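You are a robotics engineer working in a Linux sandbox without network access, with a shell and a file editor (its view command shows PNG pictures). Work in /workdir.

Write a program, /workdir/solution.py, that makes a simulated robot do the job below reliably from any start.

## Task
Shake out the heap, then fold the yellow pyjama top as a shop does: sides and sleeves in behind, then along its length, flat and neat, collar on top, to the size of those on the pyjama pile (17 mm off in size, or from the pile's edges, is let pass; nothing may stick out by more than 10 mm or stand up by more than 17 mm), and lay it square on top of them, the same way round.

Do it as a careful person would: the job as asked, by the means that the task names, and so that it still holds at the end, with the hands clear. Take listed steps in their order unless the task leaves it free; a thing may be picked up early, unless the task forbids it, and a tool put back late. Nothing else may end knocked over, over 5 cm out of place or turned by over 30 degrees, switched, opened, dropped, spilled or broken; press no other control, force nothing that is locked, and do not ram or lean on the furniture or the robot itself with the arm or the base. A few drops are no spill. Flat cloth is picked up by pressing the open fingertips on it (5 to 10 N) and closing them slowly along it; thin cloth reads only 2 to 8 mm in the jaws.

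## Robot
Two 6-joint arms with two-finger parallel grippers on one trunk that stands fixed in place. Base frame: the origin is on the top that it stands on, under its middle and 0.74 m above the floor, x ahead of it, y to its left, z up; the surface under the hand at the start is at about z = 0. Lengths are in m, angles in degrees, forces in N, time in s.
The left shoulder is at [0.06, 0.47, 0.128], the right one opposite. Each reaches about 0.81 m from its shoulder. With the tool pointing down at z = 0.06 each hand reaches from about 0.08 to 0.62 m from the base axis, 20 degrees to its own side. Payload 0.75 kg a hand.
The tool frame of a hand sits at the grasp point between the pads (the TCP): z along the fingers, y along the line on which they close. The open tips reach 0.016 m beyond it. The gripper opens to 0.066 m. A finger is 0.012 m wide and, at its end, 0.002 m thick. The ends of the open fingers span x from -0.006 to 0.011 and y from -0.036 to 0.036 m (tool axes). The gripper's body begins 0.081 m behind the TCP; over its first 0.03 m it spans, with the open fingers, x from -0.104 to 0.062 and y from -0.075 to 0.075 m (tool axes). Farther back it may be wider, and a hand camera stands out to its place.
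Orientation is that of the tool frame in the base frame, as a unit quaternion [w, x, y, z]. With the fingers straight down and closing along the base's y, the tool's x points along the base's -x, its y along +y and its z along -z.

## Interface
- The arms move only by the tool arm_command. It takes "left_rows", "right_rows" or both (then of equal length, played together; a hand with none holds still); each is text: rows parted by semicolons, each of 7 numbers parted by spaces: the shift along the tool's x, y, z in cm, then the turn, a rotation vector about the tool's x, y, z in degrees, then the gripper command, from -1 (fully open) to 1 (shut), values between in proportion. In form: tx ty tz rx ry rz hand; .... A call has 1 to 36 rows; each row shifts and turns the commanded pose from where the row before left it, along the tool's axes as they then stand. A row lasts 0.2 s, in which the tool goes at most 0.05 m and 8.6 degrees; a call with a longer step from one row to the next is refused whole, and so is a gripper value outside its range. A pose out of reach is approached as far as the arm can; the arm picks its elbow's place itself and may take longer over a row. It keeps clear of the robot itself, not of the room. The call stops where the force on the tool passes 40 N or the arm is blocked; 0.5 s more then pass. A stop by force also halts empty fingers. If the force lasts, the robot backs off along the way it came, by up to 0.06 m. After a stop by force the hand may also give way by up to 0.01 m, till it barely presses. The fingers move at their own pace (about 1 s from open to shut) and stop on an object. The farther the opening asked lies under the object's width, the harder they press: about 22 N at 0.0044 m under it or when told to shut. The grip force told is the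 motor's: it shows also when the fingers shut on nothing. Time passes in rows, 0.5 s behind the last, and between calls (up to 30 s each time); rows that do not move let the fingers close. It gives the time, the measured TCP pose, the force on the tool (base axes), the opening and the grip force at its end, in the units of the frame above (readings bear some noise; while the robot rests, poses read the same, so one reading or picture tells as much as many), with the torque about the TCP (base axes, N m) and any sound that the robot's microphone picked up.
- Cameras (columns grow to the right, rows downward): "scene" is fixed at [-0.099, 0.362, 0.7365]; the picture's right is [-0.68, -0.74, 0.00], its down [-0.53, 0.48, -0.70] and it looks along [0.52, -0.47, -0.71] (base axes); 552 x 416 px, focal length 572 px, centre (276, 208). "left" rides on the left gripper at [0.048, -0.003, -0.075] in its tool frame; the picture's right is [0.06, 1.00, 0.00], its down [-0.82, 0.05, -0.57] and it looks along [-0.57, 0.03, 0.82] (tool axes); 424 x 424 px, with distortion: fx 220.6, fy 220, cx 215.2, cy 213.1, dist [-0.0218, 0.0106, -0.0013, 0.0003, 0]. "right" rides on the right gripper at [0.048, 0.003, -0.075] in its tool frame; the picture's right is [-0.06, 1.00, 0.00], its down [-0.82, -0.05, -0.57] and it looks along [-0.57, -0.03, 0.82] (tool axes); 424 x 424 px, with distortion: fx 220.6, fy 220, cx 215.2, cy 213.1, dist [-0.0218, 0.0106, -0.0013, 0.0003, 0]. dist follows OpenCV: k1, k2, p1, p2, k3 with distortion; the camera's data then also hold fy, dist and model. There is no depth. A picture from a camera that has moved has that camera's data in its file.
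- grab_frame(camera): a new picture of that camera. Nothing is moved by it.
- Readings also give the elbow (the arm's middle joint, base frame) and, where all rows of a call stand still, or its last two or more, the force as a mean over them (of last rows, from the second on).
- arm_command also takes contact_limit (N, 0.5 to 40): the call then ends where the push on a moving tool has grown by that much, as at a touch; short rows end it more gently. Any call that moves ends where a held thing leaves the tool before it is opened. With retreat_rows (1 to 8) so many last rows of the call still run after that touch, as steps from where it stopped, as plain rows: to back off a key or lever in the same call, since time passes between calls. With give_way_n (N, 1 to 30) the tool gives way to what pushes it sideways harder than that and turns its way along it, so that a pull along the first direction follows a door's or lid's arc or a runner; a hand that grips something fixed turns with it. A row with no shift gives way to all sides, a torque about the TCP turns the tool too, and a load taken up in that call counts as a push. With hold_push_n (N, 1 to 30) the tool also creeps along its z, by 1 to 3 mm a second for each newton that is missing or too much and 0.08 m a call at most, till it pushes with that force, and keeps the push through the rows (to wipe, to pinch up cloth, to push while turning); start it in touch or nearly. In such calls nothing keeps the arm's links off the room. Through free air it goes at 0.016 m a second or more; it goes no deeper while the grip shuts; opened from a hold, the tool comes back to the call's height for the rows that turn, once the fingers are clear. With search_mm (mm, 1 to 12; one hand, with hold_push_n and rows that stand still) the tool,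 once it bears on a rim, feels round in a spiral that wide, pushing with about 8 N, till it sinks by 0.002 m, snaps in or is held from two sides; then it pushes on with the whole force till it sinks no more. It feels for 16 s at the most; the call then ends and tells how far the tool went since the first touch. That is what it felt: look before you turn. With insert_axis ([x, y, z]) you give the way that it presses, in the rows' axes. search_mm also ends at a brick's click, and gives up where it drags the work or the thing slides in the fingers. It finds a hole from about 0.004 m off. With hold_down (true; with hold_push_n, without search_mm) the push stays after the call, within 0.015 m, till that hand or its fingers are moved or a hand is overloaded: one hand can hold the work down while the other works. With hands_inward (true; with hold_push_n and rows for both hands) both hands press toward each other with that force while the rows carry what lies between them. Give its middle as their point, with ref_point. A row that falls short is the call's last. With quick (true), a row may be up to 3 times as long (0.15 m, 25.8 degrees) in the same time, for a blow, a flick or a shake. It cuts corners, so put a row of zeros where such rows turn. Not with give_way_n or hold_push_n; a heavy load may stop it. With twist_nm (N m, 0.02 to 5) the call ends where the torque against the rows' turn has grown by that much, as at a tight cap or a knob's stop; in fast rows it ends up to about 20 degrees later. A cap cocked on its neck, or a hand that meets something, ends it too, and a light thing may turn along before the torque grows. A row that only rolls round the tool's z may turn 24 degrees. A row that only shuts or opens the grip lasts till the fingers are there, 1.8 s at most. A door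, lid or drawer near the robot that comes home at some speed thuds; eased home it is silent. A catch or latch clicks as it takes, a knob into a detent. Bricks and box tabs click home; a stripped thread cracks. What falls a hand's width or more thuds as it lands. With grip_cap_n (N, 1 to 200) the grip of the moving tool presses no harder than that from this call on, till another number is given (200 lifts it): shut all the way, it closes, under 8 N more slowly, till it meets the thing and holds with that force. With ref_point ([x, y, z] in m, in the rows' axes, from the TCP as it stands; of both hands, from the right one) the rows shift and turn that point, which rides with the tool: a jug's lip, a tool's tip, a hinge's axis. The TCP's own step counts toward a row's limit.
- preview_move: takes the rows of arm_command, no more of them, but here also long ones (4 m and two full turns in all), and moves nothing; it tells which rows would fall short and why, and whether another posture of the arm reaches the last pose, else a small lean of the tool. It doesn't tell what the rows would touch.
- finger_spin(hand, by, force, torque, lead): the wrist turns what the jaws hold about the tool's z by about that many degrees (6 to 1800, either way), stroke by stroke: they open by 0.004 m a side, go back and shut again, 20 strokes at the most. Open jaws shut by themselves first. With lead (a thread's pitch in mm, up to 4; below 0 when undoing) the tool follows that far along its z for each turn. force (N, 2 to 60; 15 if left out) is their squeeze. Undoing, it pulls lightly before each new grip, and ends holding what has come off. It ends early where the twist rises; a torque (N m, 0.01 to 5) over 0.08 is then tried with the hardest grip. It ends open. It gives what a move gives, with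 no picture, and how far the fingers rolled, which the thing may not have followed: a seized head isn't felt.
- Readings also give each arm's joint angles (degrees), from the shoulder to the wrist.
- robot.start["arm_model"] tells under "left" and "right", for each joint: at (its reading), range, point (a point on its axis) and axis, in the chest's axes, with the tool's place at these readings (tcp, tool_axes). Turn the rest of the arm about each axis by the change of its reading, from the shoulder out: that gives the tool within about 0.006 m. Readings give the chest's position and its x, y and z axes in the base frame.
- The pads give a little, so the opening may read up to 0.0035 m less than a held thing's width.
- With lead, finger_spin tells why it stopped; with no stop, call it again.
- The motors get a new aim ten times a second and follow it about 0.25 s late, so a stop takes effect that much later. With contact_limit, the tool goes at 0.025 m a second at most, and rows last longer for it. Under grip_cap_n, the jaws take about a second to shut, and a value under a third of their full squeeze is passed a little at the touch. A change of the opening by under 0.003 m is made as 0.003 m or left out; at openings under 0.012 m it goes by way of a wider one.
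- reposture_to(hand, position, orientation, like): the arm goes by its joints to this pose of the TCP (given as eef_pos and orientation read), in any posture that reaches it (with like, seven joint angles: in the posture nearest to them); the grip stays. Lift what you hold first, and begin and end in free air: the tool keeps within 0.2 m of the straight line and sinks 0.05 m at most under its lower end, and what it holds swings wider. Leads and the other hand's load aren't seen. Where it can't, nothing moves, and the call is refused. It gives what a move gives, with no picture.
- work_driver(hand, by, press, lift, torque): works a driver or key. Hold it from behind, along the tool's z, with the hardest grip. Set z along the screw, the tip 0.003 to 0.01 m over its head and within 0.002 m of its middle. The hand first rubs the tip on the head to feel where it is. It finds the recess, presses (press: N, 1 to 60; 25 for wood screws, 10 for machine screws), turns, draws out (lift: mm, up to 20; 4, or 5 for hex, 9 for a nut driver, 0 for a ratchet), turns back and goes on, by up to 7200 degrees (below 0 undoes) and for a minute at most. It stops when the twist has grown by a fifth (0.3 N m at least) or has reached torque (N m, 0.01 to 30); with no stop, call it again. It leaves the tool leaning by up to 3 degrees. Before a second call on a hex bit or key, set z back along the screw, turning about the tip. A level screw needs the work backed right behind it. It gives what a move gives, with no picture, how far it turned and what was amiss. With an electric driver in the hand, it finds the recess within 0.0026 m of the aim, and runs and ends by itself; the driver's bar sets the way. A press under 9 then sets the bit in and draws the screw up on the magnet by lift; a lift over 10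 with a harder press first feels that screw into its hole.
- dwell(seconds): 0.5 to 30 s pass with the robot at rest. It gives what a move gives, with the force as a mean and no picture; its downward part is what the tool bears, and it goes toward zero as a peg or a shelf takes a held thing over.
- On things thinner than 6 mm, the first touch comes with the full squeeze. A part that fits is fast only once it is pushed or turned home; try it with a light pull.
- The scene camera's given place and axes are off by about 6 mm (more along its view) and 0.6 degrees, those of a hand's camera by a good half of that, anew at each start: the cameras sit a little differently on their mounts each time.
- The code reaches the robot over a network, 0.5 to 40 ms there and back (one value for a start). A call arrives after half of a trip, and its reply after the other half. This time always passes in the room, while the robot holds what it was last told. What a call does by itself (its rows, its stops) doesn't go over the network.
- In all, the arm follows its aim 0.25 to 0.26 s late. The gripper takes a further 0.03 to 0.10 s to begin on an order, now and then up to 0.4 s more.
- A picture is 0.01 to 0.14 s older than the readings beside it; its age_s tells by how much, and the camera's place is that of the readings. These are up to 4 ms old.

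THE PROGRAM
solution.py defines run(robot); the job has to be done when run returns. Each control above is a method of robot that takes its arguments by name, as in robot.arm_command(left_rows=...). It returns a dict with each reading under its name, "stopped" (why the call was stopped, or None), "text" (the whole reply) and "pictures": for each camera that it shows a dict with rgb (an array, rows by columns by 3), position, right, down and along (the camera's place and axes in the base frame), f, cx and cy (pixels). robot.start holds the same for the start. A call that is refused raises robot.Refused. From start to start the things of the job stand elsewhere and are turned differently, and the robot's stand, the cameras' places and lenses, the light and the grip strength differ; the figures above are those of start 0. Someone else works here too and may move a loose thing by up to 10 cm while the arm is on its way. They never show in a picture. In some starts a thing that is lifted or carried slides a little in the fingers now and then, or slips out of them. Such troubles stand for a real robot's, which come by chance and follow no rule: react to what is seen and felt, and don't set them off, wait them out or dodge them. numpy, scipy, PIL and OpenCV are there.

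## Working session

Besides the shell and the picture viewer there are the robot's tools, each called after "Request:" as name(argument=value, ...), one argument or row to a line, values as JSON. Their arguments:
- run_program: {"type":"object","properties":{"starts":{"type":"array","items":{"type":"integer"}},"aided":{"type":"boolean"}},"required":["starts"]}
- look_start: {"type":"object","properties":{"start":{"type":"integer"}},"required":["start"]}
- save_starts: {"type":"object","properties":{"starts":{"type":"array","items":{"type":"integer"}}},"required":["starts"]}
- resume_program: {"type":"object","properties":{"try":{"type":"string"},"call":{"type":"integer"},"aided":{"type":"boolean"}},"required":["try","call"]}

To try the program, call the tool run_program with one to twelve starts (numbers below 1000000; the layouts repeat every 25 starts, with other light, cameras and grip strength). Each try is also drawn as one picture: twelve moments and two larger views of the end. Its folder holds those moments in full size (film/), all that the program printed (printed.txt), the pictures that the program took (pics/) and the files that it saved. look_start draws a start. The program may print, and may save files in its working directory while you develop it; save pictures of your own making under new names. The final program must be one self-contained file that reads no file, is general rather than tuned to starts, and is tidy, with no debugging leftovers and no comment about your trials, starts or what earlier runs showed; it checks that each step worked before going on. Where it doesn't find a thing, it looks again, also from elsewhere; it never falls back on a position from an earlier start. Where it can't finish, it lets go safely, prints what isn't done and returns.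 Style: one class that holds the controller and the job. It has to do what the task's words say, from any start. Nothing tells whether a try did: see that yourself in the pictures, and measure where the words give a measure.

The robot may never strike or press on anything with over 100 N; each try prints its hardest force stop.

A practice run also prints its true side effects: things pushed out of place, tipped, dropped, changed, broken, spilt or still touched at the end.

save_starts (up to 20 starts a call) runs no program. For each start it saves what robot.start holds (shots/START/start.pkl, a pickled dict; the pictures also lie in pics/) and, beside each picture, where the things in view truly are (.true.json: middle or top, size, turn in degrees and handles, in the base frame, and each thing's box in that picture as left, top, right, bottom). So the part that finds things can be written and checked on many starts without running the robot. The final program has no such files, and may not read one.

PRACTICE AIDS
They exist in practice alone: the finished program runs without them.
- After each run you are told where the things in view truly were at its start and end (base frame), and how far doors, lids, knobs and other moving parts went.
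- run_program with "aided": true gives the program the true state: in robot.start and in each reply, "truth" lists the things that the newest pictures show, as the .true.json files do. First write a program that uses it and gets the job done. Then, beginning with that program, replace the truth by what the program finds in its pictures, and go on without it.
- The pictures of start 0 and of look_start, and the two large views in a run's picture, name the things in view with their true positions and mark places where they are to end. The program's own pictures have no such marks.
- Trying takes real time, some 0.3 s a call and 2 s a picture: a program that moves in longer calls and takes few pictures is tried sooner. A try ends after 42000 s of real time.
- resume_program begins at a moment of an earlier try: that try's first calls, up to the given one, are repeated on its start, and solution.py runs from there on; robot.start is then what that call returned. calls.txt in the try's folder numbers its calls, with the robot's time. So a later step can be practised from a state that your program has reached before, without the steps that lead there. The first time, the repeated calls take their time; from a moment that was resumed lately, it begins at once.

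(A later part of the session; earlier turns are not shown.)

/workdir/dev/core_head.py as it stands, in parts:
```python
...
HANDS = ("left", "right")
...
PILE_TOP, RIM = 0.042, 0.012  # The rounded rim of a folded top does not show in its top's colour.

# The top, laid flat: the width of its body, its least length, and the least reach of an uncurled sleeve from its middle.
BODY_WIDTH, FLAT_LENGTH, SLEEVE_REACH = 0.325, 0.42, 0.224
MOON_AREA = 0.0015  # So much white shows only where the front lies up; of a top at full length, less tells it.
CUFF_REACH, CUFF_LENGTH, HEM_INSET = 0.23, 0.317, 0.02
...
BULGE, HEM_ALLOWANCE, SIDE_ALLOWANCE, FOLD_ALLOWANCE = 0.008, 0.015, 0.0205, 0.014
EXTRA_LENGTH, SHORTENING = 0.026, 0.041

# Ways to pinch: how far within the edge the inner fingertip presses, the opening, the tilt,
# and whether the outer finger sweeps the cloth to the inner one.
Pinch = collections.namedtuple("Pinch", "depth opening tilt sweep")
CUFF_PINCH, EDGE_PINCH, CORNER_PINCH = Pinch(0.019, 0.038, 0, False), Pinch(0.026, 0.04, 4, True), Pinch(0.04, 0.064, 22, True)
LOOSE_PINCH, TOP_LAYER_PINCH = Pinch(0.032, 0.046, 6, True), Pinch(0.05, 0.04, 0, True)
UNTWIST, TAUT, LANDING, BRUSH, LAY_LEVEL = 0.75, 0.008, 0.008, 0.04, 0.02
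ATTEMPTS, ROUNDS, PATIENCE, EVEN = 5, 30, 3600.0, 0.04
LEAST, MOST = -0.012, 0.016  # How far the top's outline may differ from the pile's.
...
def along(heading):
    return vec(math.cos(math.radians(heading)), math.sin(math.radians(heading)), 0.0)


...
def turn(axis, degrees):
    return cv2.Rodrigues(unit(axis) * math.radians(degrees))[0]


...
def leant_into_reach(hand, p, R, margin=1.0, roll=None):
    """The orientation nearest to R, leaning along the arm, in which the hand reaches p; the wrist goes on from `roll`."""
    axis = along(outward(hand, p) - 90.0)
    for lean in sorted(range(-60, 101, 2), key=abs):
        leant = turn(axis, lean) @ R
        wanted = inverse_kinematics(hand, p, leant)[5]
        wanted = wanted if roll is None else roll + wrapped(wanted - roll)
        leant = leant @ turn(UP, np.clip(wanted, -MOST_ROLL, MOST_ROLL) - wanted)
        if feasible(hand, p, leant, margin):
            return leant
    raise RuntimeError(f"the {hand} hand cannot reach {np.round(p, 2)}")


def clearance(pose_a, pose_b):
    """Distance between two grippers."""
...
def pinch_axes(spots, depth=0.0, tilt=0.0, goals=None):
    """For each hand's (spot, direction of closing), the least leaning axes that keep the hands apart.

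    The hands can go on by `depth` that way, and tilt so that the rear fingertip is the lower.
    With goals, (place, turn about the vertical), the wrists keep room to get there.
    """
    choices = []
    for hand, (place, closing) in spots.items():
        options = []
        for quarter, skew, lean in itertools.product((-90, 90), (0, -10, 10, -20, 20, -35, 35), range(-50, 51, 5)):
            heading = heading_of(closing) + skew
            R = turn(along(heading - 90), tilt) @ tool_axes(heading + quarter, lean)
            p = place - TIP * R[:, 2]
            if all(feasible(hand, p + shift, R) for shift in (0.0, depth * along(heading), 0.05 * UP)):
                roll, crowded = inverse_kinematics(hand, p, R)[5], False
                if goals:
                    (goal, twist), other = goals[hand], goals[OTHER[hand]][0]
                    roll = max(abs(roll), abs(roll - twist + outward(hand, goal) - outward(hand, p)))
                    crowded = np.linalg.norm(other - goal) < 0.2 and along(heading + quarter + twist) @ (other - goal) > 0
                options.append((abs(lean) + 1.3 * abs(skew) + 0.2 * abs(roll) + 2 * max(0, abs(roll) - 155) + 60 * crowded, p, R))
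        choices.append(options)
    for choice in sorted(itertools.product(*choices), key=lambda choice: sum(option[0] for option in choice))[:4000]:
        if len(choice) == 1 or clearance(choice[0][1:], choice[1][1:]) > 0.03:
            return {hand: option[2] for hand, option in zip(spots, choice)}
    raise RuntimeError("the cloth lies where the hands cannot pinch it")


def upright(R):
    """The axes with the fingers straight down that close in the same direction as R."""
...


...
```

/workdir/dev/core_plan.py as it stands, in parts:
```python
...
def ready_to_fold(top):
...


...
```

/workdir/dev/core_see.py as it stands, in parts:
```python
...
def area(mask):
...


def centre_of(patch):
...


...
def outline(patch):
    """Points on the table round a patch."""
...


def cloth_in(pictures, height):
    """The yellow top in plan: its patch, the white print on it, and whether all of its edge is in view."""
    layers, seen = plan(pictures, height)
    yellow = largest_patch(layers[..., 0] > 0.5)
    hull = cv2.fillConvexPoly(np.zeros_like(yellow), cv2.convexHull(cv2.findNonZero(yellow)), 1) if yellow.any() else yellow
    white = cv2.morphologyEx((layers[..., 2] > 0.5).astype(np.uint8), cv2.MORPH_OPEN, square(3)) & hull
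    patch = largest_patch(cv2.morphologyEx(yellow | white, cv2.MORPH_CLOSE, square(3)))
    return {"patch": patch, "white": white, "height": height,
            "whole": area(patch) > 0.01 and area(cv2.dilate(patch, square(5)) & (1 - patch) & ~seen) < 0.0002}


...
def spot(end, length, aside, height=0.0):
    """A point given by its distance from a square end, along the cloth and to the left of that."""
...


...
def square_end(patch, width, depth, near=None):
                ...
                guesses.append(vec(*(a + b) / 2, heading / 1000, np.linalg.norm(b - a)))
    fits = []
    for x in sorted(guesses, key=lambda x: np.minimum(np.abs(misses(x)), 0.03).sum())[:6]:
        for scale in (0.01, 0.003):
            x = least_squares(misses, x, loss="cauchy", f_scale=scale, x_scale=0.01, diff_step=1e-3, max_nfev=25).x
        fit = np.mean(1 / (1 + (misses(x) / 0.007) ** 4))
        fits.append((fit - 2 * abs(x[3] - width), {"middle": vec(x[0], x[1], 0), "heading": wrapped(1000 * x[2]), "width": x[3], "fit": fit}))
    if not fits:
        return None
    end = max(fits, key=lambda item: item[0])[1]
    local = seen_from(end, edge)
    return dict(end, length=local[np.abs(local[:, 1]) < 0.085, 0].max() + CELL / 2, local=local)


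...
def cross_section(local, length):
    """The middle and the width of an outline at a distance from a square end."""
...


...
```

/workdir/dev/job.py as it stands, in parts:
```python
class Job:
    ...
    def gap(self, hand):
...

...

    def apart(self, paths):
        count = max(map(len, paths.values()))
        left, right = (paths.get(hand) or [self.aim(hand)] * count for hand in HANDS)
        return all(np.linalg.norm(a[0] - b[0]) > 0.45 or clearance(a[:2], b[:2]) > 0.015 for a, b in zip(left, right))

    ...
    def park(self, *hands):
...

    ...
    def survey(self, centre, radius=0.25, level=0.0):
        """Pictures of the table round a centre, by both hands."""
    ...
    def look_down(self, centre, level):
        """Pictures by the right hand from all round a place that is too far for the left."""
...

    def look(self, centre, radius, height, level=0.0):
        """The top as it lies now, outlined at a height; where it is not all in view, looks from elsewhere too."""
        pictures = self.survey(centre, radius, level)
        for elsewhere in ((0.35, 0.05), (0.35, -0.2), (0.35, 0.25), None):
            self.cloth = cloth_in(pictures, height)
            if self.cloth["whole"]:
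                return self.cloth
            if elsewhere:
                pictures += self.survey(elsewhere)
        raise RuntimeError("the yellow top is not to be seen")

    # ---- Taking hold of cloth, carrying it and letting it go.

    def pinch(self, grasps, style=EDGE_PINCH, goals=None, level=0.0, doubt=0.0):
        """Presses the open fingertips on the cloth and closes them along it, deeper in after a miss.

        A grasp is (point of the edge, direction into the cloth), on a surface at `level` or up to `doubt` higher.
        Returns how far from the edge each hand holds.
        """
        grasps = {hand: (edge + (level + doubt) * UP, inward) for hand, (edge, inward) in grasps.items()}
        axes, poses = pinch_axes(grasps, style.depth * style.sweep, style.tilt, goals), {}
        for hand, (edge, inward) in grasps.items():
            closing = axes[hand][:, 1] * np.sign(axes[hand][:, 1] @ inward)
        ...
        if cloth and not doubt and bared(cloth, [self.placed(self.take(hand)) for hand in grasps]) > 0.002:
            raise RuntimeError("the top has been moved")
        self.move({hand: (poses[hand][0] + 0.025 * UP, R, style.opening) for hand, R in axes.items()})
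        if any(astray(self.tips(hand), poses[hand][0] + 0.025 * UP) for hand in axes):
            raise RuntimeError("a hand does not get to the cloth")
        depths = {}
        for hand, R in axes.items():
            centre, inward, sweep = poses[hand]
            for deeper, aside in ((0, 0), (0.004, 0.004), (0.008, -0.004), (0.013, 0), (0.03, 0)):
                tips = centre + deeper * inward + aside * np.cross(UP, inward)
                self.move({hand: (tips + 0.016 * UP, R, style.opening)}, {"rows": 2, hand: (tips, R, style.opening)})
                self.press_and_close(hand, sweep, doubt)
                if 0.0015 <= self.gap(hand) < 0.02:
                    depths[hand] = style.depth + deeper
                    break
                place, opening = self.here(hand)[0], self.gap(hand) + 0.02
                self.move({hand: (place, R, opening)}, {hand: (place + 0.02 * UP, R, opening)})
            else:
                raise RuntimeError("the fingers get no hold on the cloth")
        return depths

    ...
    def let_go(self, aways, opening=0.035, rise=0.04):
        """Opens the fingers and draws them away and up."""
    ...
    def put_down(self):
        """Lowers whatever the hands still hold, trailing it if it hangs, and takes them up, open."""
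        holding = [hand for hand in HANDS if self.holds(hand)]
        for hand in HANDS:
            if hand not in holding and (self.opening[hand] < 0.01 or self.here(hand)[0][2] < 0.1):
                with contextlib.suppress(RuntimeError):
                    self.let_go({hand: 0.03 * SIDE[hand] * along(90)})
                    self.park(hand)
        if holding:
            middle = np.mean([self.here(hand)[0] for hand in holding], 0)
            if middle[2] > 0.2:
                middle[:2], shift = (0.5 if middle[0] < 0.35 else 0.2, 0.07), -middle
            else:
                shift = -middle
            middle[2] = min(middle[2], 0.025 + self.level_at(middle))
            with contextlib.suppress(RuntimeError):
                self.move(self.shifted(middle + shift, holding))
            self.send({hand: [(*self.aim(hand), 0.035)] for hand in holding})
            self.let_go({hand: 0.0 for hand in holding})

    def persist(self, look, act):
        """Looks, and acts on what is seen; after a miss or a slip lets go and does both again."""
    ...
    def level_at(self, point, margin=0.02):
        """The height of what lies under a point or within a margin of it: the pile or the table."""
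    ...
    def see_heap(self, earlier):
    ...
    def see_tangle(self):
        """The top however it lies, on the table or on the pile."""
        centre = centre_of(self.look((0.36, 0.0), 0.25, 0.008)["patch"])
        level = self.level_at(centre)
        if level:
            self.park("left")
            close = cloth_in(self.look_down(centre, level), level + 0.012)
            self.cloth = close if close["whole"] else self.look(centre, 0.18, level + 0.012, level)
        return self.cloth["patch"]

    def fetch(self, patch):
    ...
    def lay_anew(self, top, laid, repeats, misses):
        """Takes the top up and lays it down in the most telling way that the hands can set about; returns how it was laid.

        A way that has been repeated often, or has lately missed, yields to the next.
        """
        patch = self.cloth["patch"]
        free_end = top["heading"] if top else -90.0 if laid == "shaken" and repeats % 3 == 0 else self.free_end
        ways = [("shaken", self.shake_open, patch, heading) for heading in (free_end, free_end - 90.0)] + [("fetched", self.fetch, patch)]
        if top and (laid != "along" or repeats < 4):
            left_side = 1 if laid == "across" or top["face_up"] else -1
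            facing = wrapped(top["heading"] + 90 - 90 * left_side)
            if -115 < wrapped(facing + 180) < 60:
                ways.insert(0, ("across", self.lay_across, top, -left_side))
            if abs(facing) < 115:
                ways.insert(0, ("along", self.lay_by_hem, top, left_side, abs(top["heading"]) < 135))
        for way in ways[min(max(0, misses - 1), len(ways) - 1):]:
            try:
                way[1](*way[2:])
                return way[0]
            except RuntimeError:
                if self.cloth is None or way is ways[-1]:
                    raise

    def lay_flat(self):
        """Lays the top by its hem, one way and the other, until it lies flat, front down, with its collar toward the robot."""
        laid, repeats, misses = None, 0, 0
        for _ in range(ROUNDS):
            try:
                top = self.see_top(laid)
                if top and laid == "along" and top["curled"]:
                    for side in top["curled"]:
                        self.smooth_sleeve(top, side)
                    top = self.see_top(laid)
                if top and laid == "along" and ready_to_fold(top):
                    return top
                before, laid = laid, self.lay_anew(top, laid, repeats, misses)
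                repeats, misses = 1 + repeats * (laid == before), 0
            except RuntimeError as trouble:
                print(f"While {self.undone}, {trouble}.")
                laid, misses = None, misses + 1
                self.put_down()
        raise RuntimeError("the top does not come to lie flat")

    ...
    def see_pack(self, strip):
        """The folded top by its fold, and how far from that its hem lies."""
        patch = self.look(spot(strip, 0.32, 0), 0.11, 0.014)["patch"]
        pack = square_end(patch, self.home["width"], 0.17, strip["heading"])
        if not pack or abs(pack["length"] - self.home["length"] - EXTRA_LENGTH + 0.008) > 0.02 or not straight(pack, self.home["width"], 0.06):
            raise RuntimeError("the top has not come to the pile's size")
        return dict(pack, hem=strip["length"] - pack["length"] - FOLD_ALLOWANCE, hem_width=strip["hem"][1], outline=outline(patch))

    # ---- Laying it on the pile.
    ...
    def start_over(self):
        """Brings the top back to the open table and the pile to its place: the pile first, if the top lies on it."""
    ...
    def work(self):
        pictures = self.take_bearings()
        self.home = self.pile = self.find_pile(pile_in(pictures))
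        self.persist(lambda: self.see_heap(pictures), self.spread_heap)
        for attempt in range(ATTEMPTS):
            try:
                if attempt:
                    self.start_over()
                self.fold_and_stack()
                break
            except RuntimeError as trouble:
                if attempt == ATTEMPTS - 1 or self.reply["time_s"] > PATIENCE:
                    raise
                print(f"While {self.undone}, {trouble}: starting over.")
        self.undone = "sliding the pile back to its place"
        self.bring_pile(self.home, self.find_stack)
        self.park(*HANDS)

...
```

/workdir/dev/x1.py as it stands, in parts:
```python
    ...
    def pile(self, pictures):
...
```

View /workdir/pics/v.png

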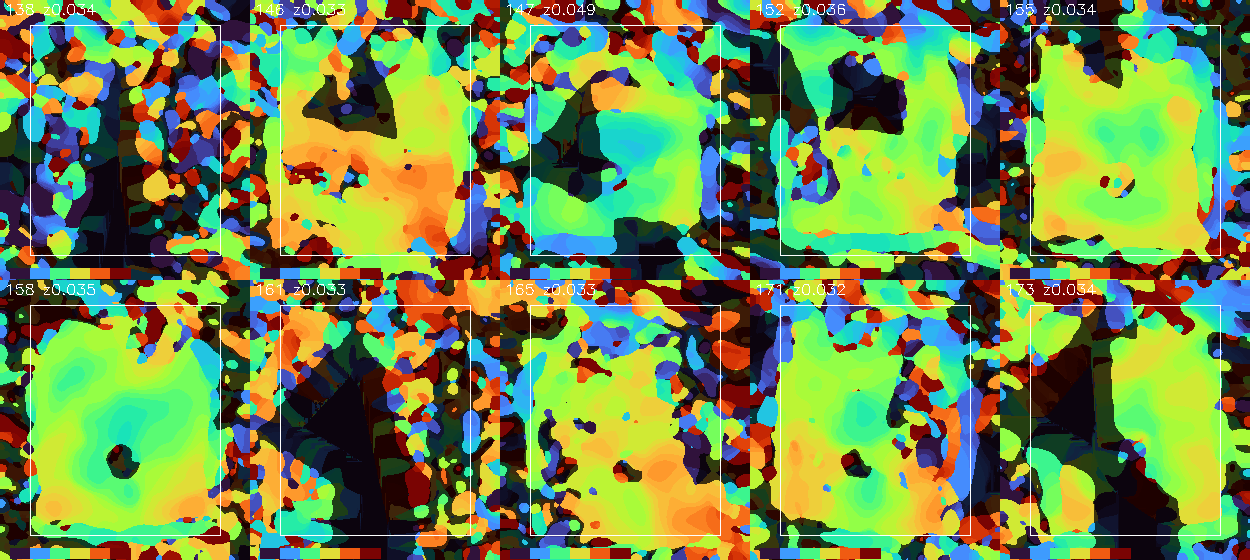

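```bash
cd /workdir/dev; for f in core_head core_cam core_see core_plan job; do cp $f.py old/${f}_031.py; done
python3 - <<'EOF'
def sub(f,a,b):
    s=open(f).read(); assert s.count(a)==1,(f,a,s.count(a)); open(f,'w').write(s.replace(a,b))
H,J='core_head.py','job.py'
sub(H,'''# Ways to pinch: how far within the edge the inner fingertip presses, the opening, the tilt,
# and whether the outer finger sweeps the cloth to the inner one.
Pinch = collections.namedtuple("Pinch", "depth opening tilt sweep")
CUFF_PINCH, EDGE_PINCH, CORNER_PINCH = Pinch(0.019, 0.038, 0, False), Pinch(0.026, 0.04, 4, True), Pinch(0.04, 0.064, 22, True)
LOOSE_PINCH, TOP_LAYER_PINCH = Pinch(0.032, 0.046, 6, True), Pinch(0.05, 0.04, 0, True)
''','''# Ways to pinch: how far within the edge the inner fingertip presses, the opening, the tilt, whether the outer finger sweeps
# the cloth to the inner one, and the tries: how much deeper, how far aside, and the least thickness that counts as a hold.
Pinch = collections.namedtuple("Pinch", "depth opening tilt sweep tries")
ANY_LAYER = ((0, 0, 0.0015), (0.004, 0.004, 0.0015), (0.008, -0.004, 0.0015), (0.013, 0, 0.0015), (0.03, 0, 0.0015))
ALL_LAYERS = ((0, 0, 0.0055), (-0.007, 0, 0.0015), (0.004, 0, 0.0015))
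CUFF_PINCH, EDGE_PINCH = Pinch(0.019, 0.038, 0, False, ANY_LAYER), Pinch(0.026, 0.04, 4, True, ANY_LAYER)
LOOSE_PINCH, TOP_LAYER_PINCH = Pinch(0.032, 0.046, 6, True, ANY_LAYER), Pinch(0.05, 0.04, 0, True, ANY_LAYER)
CORNER_PINCH = Pinch(0.04, 0.064, 22, True, ALL_LAYERS)
''')
sub(J,'''            for deeper, aside in ((0, 0), (0.004, 0.004), (0.008, -0.004), (0.013, 0), (0.03, 0)):''','''            for deeper, aside, least in style.tries:''')
sub(J,'''                if 0.0015 <= self.gap(hand) < 0.02:''','''                if least <= self.gap(hand) < 0.02:''')
sub(J,'''closes them along it, deeper in after a miss.''','''closes them along it, and again close by after a miss.''')
sub(H,'''    for lean in sorted(range(-60, 101, 2), key=abs):
        leant = turn(axis, lean) @ R
''','''    for start, lean in itertools.product((R, upright(R)), sorted(range(-60, 101, 2), key=abs)):
        leant = turn(axis, lean) @ start
''')
sub(H,'''+ 60 * crowded, p, R))
''','''+ 60 * crowded,
                                (p, R), (p + depth * along(heading), R)))
''')
sub(H,'''        if len(choice) == 1 or clearance(choice[0][1:], choice[1][1:]) > 0.03:
            return {hand: option[2] for hand, option in zip(spots, choice)}''','''        if len(choice) == 1 or all(clearance(a, b) > 0.03 for a, b in zip(choice[0][1:], choice[1][1:])):
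            return {hand: option[1][1] for hand, option in zip(spots, choice)}''')
sub(H,'ATTEMPTS, ROUNDS, PATIENCE, EVEN = 5,','ATTEMPTS, ROUNDS, PATIENCE, EVEN = 8,')
sub(J,'''    def apart(self, paths):
        count = max(map(len, paths.values()))
''','''    def apart(self, paths):
        """Whether the hands keep clear of each other, or else come no nearer than they are."""
        count, least = max(map(len, paths.values())), np.clip(clearance(*map(self.aim, HANDS)) - 0.003, 0.0, 0.015)
''')
sub(J,'clearance(a[:2], b[:2]) > 0.015 for','clearance(a[:2], b[:2]) > least for')
sub(J,'''            self.let_go({hand: 0.0 for hand in holding})
''','''            with contextlib.suppress(RuntimeError):
                self.let_go({hand: 0.0 for hand in holding})
            self.put_down()
''')
sub(J,'''        for elsewhere in ((0.35, 0.05), (0.35, -0.2), (0.35, 0.25), None):
            self.cloth = cloth_in(pictures, height)
            if self.cloth["whole"]:
                return self.cloth
            if elsewhere:
                pictures += self.survey(elsewhere)
        raise RuntimeError("the yellow top is not to be seen")
''','''        self.cloth = cloth_in(pictures, height)
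        for elsewhere in ((0.35, 0.05), (0.35, -0.2), (0.35, 0.25)):
            if not self.cloth["whole"]:
                pictures += self.survey(elsewhere)
                self.cloth = cloth_in(pictures, height)
        if area(self.cloth["patch"]) < LEAST_AREA:
            raise RuntimeError("the yellow top is not to be seen")
        return self.cloth
''')
sub('core_see.py','"whole": area(patch) > 0.01 and','"whole": area(patch) > LEAST_AREA and')
sub(H,'MOON_AREA = 0.0015  #','LEAST_AREA = 0.01  # The top covers more than this however it lies.\nMOON_AREA = 0.0015  #')
sub(J,'''        centre = centre_of(self.look((0.36, 0.0), 0.25, 0.008)["patch"])
        level = self.level_at(centre)
        if level:
            self.park("left")
            close = cloth_in(self.look_down(centre, level), level + 0.012)
            self.cloth = close if close["whole"] else self.look(centre, 0.18, level + 0.012, level)
        return self.cloth["patch"]
''','''        centre = centre_of(self.look((0.36, 0.0), 0.25, 0.008)["patch"])
        if self.level_at(centre, 0.04):
            self.park("left")
            close = cloth_in(self.look_down((centre + self.pile["middle"]) / 2, PILE_TOP), PILE_TOP + 0.012)
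            if area(close["patch"]) > LEAST_AREA:
                self.cloth = close
        return self.cloth["patch"]
''')
sub(J,'''            return None
        return dict(top, face_up''','''            return None
        if top["fit"] < 0.9:
            middle, width = cross_section(top["local"], 0.03)
            top = dict(top, middle=spot(top, 0.0, middle), width=np.clip(width, top["width"] - 0.06, top["width"]))
        return dict(top, face_up''')
sub(J,'''        if top and (laid != "along" or repeats < 4):''','''        if top and (laid != "along" or repeats < (4 if top["curled"] else 8)):''')
sub(J,'''with its collar toward the robot."""
        laid, repeats, misses = None, 0, 0
''','''with its collar toward the robot.

        Rucks show in its length, which is judged strictly at first.
        """
        laid, repeats, misses, least = None, 0, 0, FLAT_LENGTH + 0.009
''')
sub(J,'''ready_to_fold(top):
                    return top
''','''ready_to_fold(top):
                    if top["length"] > least:
                        return top
                    least -= 0.005
''')
sub(J,'''        return dict(pack, hem=strip["length"] - pack["length"] - FOLD_ALLOWANCE, hem_width=strip["hem"][1], outline=outline(patch))
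''','''        meant = FULL_LENGTH - self.home["length"] - EXTRA_LENGTH - 0.006
        hem = np.clip(strip["length"] - pack["length"] - FOLD_ALLOWANCE, meant - 0.004, meant + 0.004)
        return dict(pack, hem=hem, hem_width=strip["hem"][1], outline=outline(patch))
''')
sub(H,'''# The top, laid flat: the width of its body, its least length, and the least reach of an uncurled sleeve from its middle.
BODY_WIDTH, FLAT_LENGTH, SLEEVE_REACH = 0.325, 0.42, 0.224''','''# The top, laid flat: the width of its body, its full and its least length, and the least reach of an uncurled sleeve.
BODY_WIDTH, FULL_LENGTH, FLAT_LENGTH, SLEEVE_REACH = 0.325, 0.44, 0.42, 0.224''')
sub(J,'''        self.persist(lambda: self.see_heap(pictures), self.spread_heap)
        for attempt in range(ATTEMPTS):
            try:
                if attempt:
                    self.start_over()
''','''        for attempt in range(ATTEMPTS):
            try:
                if attempt:
                    self.start_over()
                else:
                    self.persist(lambda: self.see_heap(pictures), self.spread_heap)
''')
EOF
grep -n "self.look(\|survey(" job.py; grep -h "FIND_PILE" ../runs/031_start*/log.txt | sed -E "s/.*'width': ([0-9.]+).*'length': ([0-9.]+).*/\1 \2/" | paste -sd' '; cat fake2.py
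```

```text
178:    def survey(self, centre, radius=0.25, level=0.0):
198:        pictures = self.survey(centre, radius, level)
202:                pictures += self.survey(elsewhere)
394:        centre = centre_of(self.look(centre_of(cloth["patch"]) if cloth["whole"] else (0.33, 0.0), 0.25, 0.02)["patch"])
395:        pictures = self.survey(centre, 0.15)
418:        centre = centre_of(self.look((0.36, 0.0), 0.25, 0.008)["patch"])
515:        cloth, depths = self.look((0.36, 0.05), 0.25, 0.002), {"along": 0.22, "across": 0.07}
585:        return seen_from(top, outline(self.look(spot(top, 0.21, 0), 0.22, 0.004)["patch"]))
603:        strip = square_end(self.look(spot(top, 0.21, 0), 0.2, 0.009)["patch"], self.home["width"], 0.3, top["heading"])
606:        close = footprint(self.survey(spot(strip, 0.05, 0), 0.12), 0.009)
623:        patch = self.look(spot(strip, 0.32, 0), 0.11, 0.014)["patch"]
0.187 0.227 0.187 0.227 0.187 0.227 0.187 0.227 0.19 0.229 0.19 0.23 0.189 0.229 0.189 0.229 0.19 0.232 0.191 0.232 0.189 0.23 0.191 0.232 0.191 0.233 0.189 0.232 0.184 0.223 0.184 0.222 0.182 0.222 0.183 0.223 0.187 0.227 0.187 0.228 0.186 0.227 0.186 0.227 0.186 0.228 0.185 0.226 0.188 0.227 0.188 0.228 0.186 0.228 0.187 0.227 0.187 0.227 0.186 0.226 0.187 0.225 0.187 0.225 0.185 0.227 0.187 0.226 0.186 0.226 0.185 0.226 0.191 0.231 0.192 0.232 0.189 0.23 0.19 0.232 0.19 0.231 0.189 0.231 0.191 0.23 0.19 0.23 0.188 0.229 0.187 0.227 0.186 0.227 0.186 0.227
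"""kinematic stand-in with a flat painted world"""
import random, pickle, sys, os, glob, json, numpy as np, cv2
from scipy.spatial.transform import Rotation as Rot
src = open('/workdir/solution.py').read(); ns = {}; exec(src, ns); globals().update({k: v for k, v in ns.items() if not k.startswith('__')})
def shirt(kind, hem, heading):
    e = {"middle": vec(*hem, 0), "heading": heading}
    h = {"flat": [(0, .162), (.25, .162), (.245, .22), (.33, .236), (.375, .155), (.43, .058), (.41, 0)],
         "flop": [(0, .162), (.2, .162), (.26, .24), (.28, .22), (.28, 0)], "strip": [(0, .095), (.41, .095), (.43, .058), (.41, 0)],
         "laid": [(0, .095), (.21, .095), (.229, .058), (.21, 0)], "pack": [(.19, .095), (.41, .095), (.43, .058), (.41, 0)]}[kind]
    P = np.array([spot(e, *q, {"laid": 0.056, "pack": 0.014, "strip": 0.009}.get(kind, 0)) for q in h + [(a, -b) for a, b in h[::-1]]])
    return P, [spot(e, .015, .15), spot(e, .015, -.15), spot(e, .32, -.25), spot(e, .32, .25)]
class Fake:
    class Refused(Exception): pass
    def __init__(s, n):
        s.start = pickle.load(open(f'/workdir/shots/{n}/start.pkl', 'rb')); s.cur = dict(s.start); s.t = 0; s.n = n
        s.P = {h: (np.array(s.start[h + '_eef_pos']), Rot.from_quat(np.roll(s.start[h + '_orientation'], -1))) for h in HANDS}
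        s.mount = {}
        for h in HANDS:
            p, R = s.P[h]; pic = s.start['pictures'][h]; s.mount[h] = (R.inv().apply(pic['position'] - p), R.inv().as_matrix() @ camera_axes(pic))
        for f in glob.glob(f'/workdir/shots/{n}/pics/*.true.json'):
            for t in json.load(open(f))['things']:
                if 'folded' in t['name'] and t['centre'][2] > 0.025: s.pile = t
        s.B = n % 25 in (2, 5, 8, 9, 11, 12, 20, 21, 23); s.releases = 0; s.closed = False; s.low = 9; s.gap = 9
    def arm_command(s, quick=False, **kw):
        for h in HANDS:
            if h + '_rows' not in kw: continue
            p, R = s.P[h]; rows = [np.array(r.split(), float) for r in kw[h + '_rows'].split(';')]; k = 3 if quick else 1
            assert len(rows) <= 36
            for r in rows:
                assert np.linalg.norm(r[:3]) <= 5.0 * k and np.linalg.norm(r[3:6]) <= 8.6 * k and abs(r[6]) <= 1, r
                p = p + R.apply(r[:3] / 100); R = R * Rot.from_rotvec(r[3:6], degrees=True)
                if s.t > 3 and not feasible(h, p, R.as_matrix(), -0.5): print('infeasible', s.t, h, p.round(3), inverse_kinematics(h, p, R.as_matrix()))
            if 'hold_push_n' in kw: p = p + 0.008 * R.apply(kw.get('insert_axis', [0, 0, 1]))
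            s.P[h] = (p, R); s.cur[h + '_eef_pos'] = list(p); s.cur[h + '_orientation'] = list(np.roll(R.as_quat(), 1)); s.cur[h + '_finger_gap'] = max(0.004, 0.033 * (1 - r[6]))
            if 'hold_push_n' in kw: s.P[h] = (p + 0.005 * R.apply(kw.get('insert_axis', [0, 0, 1])), R)
            q = inverse_kinematics(h, p, R.as_matrix()) * JOINT_SIGN[h]; s.cur[h + '_joint angles'] = list(np.insert(q, 2, 0))
        closed = any(s.cur[h + '_finger_gap'] < 0.005 for h in HANDS); s.releases += s.closed and not closed; s.closed = closed
        s.t += 0.5 + 0.2 * len(rows); s.cur['time_s'] = s.t; s.cur['stopped'] = None
        if closed and 'hold_push_n' not in kw and random.random() < s.chance:
            s.cur['stopped'] = 'left the tool'; s.cur[random.choice([h for h in HANDS if s.cur[h + '_finger_gap'] < 0.005]) + '_finger_gap'] = 0.0
        return dict(s.cur)
    def reposture_to(s, hand, position, orientation, like=None):
        s.P[hand] = (np.array(position), Rot.from_quat(np.roll(orientation, -1))); s.t += 1
        return dict(s.cur)
    state = 'heap'; chance = float(os.environ.get('SLIP', 0))
    def world(s):
        k = s.state; hem, hd = (0.548, 0.05), 178
        if k == 'heap': return np.array([(.2, .07, 0), (.224, .156, 0), (.33, .14, 0), (.39, .02, 0), (.344, -.056, 0), (.25, -.03, 0)]) + float(os.environ.get('SHIFT', 0)) * along(137.5 * s.n), None, None
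        if k == 'bunch': return np.array([(.2, .12, 0), (.3, .2, 0), (.55, .28, 0), (.6, .15, 0), (.5, .08, 0), (.3, .07, 0)]), None, None
        if k == 'lay1': return (*shirt('flop', (0.49, 0.03), 176), vec(0.25, 0.04, 0) if s.B else None)
        if k == 'opened': return (*shirt('flop', (0.54, 0.09), 176), vec(0.3, 0.09, 0) if s.B else None)
        if k == 'across': return (*shirt('flop', (0.34, -0.03), 92), None)
        if k == 'near': return (*shirt('flat', (0.165, 0.05), 2), vec(0.42, 0.04, 0))
        if k == 'laid':
            e = {"middle": vec(*s.pile['centre'][:2], 0), "heading": s.pile['yaw'] + 90}
            return (*shirt('laid', spot(e, -0.1145, 0)[:2], e['heading']), spot(e, -0.04, 0, 0.056))
        return (*shirt(k, hem, hd), None)
    def grab_frame(s, camera):
        pic = dict(s.start['pictures'][camera])
        if camera in HANDS:
            p, R = s.P[camera]; pic['position'] = p + R.apply(s.mount[camera][0]); pic['right'], pic['down'], pic['along'] = (R.as_matrix() @ s.mount[camera][1]).T
        pic['place'], pic['view'] = np.array(pic['position']), camera_axes(pic)
        im = np.zeros_like(pic['rgb']); im[:] = (165, 120, 78)
        def fill(P, c):
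            P = np.vstack([np.linspace(a, b, 20) for a, b in zip(P, np.roll(P, -1, 0))]); cv2.fillPoly(im, [np.round(project(pic, P)[0] * 8).astype('i4')], c, cv2.LINE_AA, 3)
        disc = lambda c: np.array([c + 0.03 * along(a) for a in range(0, 360, 20)])
        e = {"middle": vec(*s.pile['centre'][:2], 0.04), "heading": s.pile['yaw'] + 90}
        fill(np.array([spot(e, *q) for q in ((-.11, .09), (.095, .09), (.11, .055), (.095, 0), (.11, -.055), (.095, -.09), (-.11, -.09))]), (60, 130, 120)); fill(disc(spot(e, -0.04, 0)), (220, 220, 215))
        P, own, moon = s.world(); fill(P, (175, 138, 58))
        if moon is not None: fill(disc(moon), (220, 220, 215))
        pic['rgb'] = im; s.t += 0.05
        return dict(s.cur, pictures={camera: pic}, truth=[dict(name='yellow', neck=[0,0,1], top_z=0, own_corners=0)])
def hook(r):
    J = ns['Job']
    def after(name, f):
        def g(self, *a):
            out = getattr(J, name)(self, *a); f(self, *a); return out
        setattr(ns['Dev'], name, g)
    to = lambda k: lambda self, *a: setattr(r, 'state', k)
    after('slide', lambda self, way: setattr(r, 'pile', dict(centre=self.pile['middle'], yaw=self.pile['heading'] - 90)))
    for name, k in dict(spread_heap='lay1', shake_open='opened', lay_across='across', fold_sides='strip', fold_length='pack', lay_on_pile='laid').items(): after(name, to(k))
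    after('lay_by_hem', lambda self, top, side, far: setattr(r, 'state', 'flat' if far else 'near'))
    def clear(self, patch):
        if caller_is('fetch'): r.state = 'bunch'
        else: J.check_clear(self, patch)
    caller_is = lambda n: sys._getframe(2).f_code.co_name == n
    ns['Dev'].check_clear = clear
    fails = [1] * int(os.environ.get('REDO', 0))
    def check(self, *a):
        if fails: fails.pop(); raise RuntimeError('pretend')
    after('true_up', check)
if __name__ == '__main__':
    ns['calibrate'] = lambda pics: ({c: np.zeros(12) for c in HANDS + ('scene',)}, {c: 9999 for c in HANDS + ('scene',)})
    for n in sys.argv[1:]:
        os.system(f'rm -rf /tmp/fk_start{n}; mkdir -p /tmp/fk_start{n}'); os.chdir(f'/tmp/fk_start{n}'); random.seed(int(n))
        r = Fake(int(n)); hook(r); ns['run'](r); sys.stdout.write(f'sim time {round(r.t)} releases {r.releases}\n')
```

```bash
cd /workdir/dev; ls; wc -l core_*.py job.py tail.py devrun.py v13.py; cat mk; cat v13.py; cat tail.py
```

```text
at.py
ba.py
ba2.py
ba3.py
core_arm.py
core_arm_v3.py
core_cam.py
core_head.py
core_plan.py
core_see.py
devrun.py
dr.py
dw.py
e1.py
e2.py
e3.py
e4.py
e5.py
fake.py
fake2.py
fk
fl.py
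gv.py
hm.py
job.py
job_cloth.py
job_cloth_v5.py
job_pile.py
lays.py
lf.py
lib0.py
ll.py
mk
mv.py
old
pf.py
ph.py
piles.json
pk.py
pn
push.py
pv.py
queue.json
rec.py
rec2.py
rw.py
sf.py
sq.py
st.py
stg.py
sv.py
tail.py
tl.py
tri.py
v0.py
v1.py
v10.py
v11.py
v12.py
v13.py
v2.py
v3.py
v4.py
v5.py
v6.py
v7.py
v8.py
v9.py
vw.py
ww.py
x1.py
x2.py
x3.py
xp.py
xp2.py
   221 core_arm.py
   220 core_arm_v3.py
    90 core_cam.py
   289 core_head.py
   104 core_plan.py
   265 core_see.py
   780 job.py
    10 tail.py
   112 devrun.py
     4 v13.py
  2095 total
#!/bin/bash
cd /workdir/dev; cat core_head.py core_cam.py core_see.py core_plan.py job.py "$@" > ../solution.py


def variant(s, attempt):
    return dict(ATTEMPTS=2, FORCED=1 if s in (134, 155, 147, 152, 158, 142) else 0, CAP=9500) if AIDED else dict(ATTEMPTS=5, FORCED=0, CAP=40000)


def run(robot):
    job = Job(robot)
    try:
        job.work()
        print("The top lies folded on the pile.")
    except (RuntimeError, robot.Refused) as trouble:
        job.give_up()
        print(f"Not done: {job.undone}, and what follows it, since {trouble}.")
```

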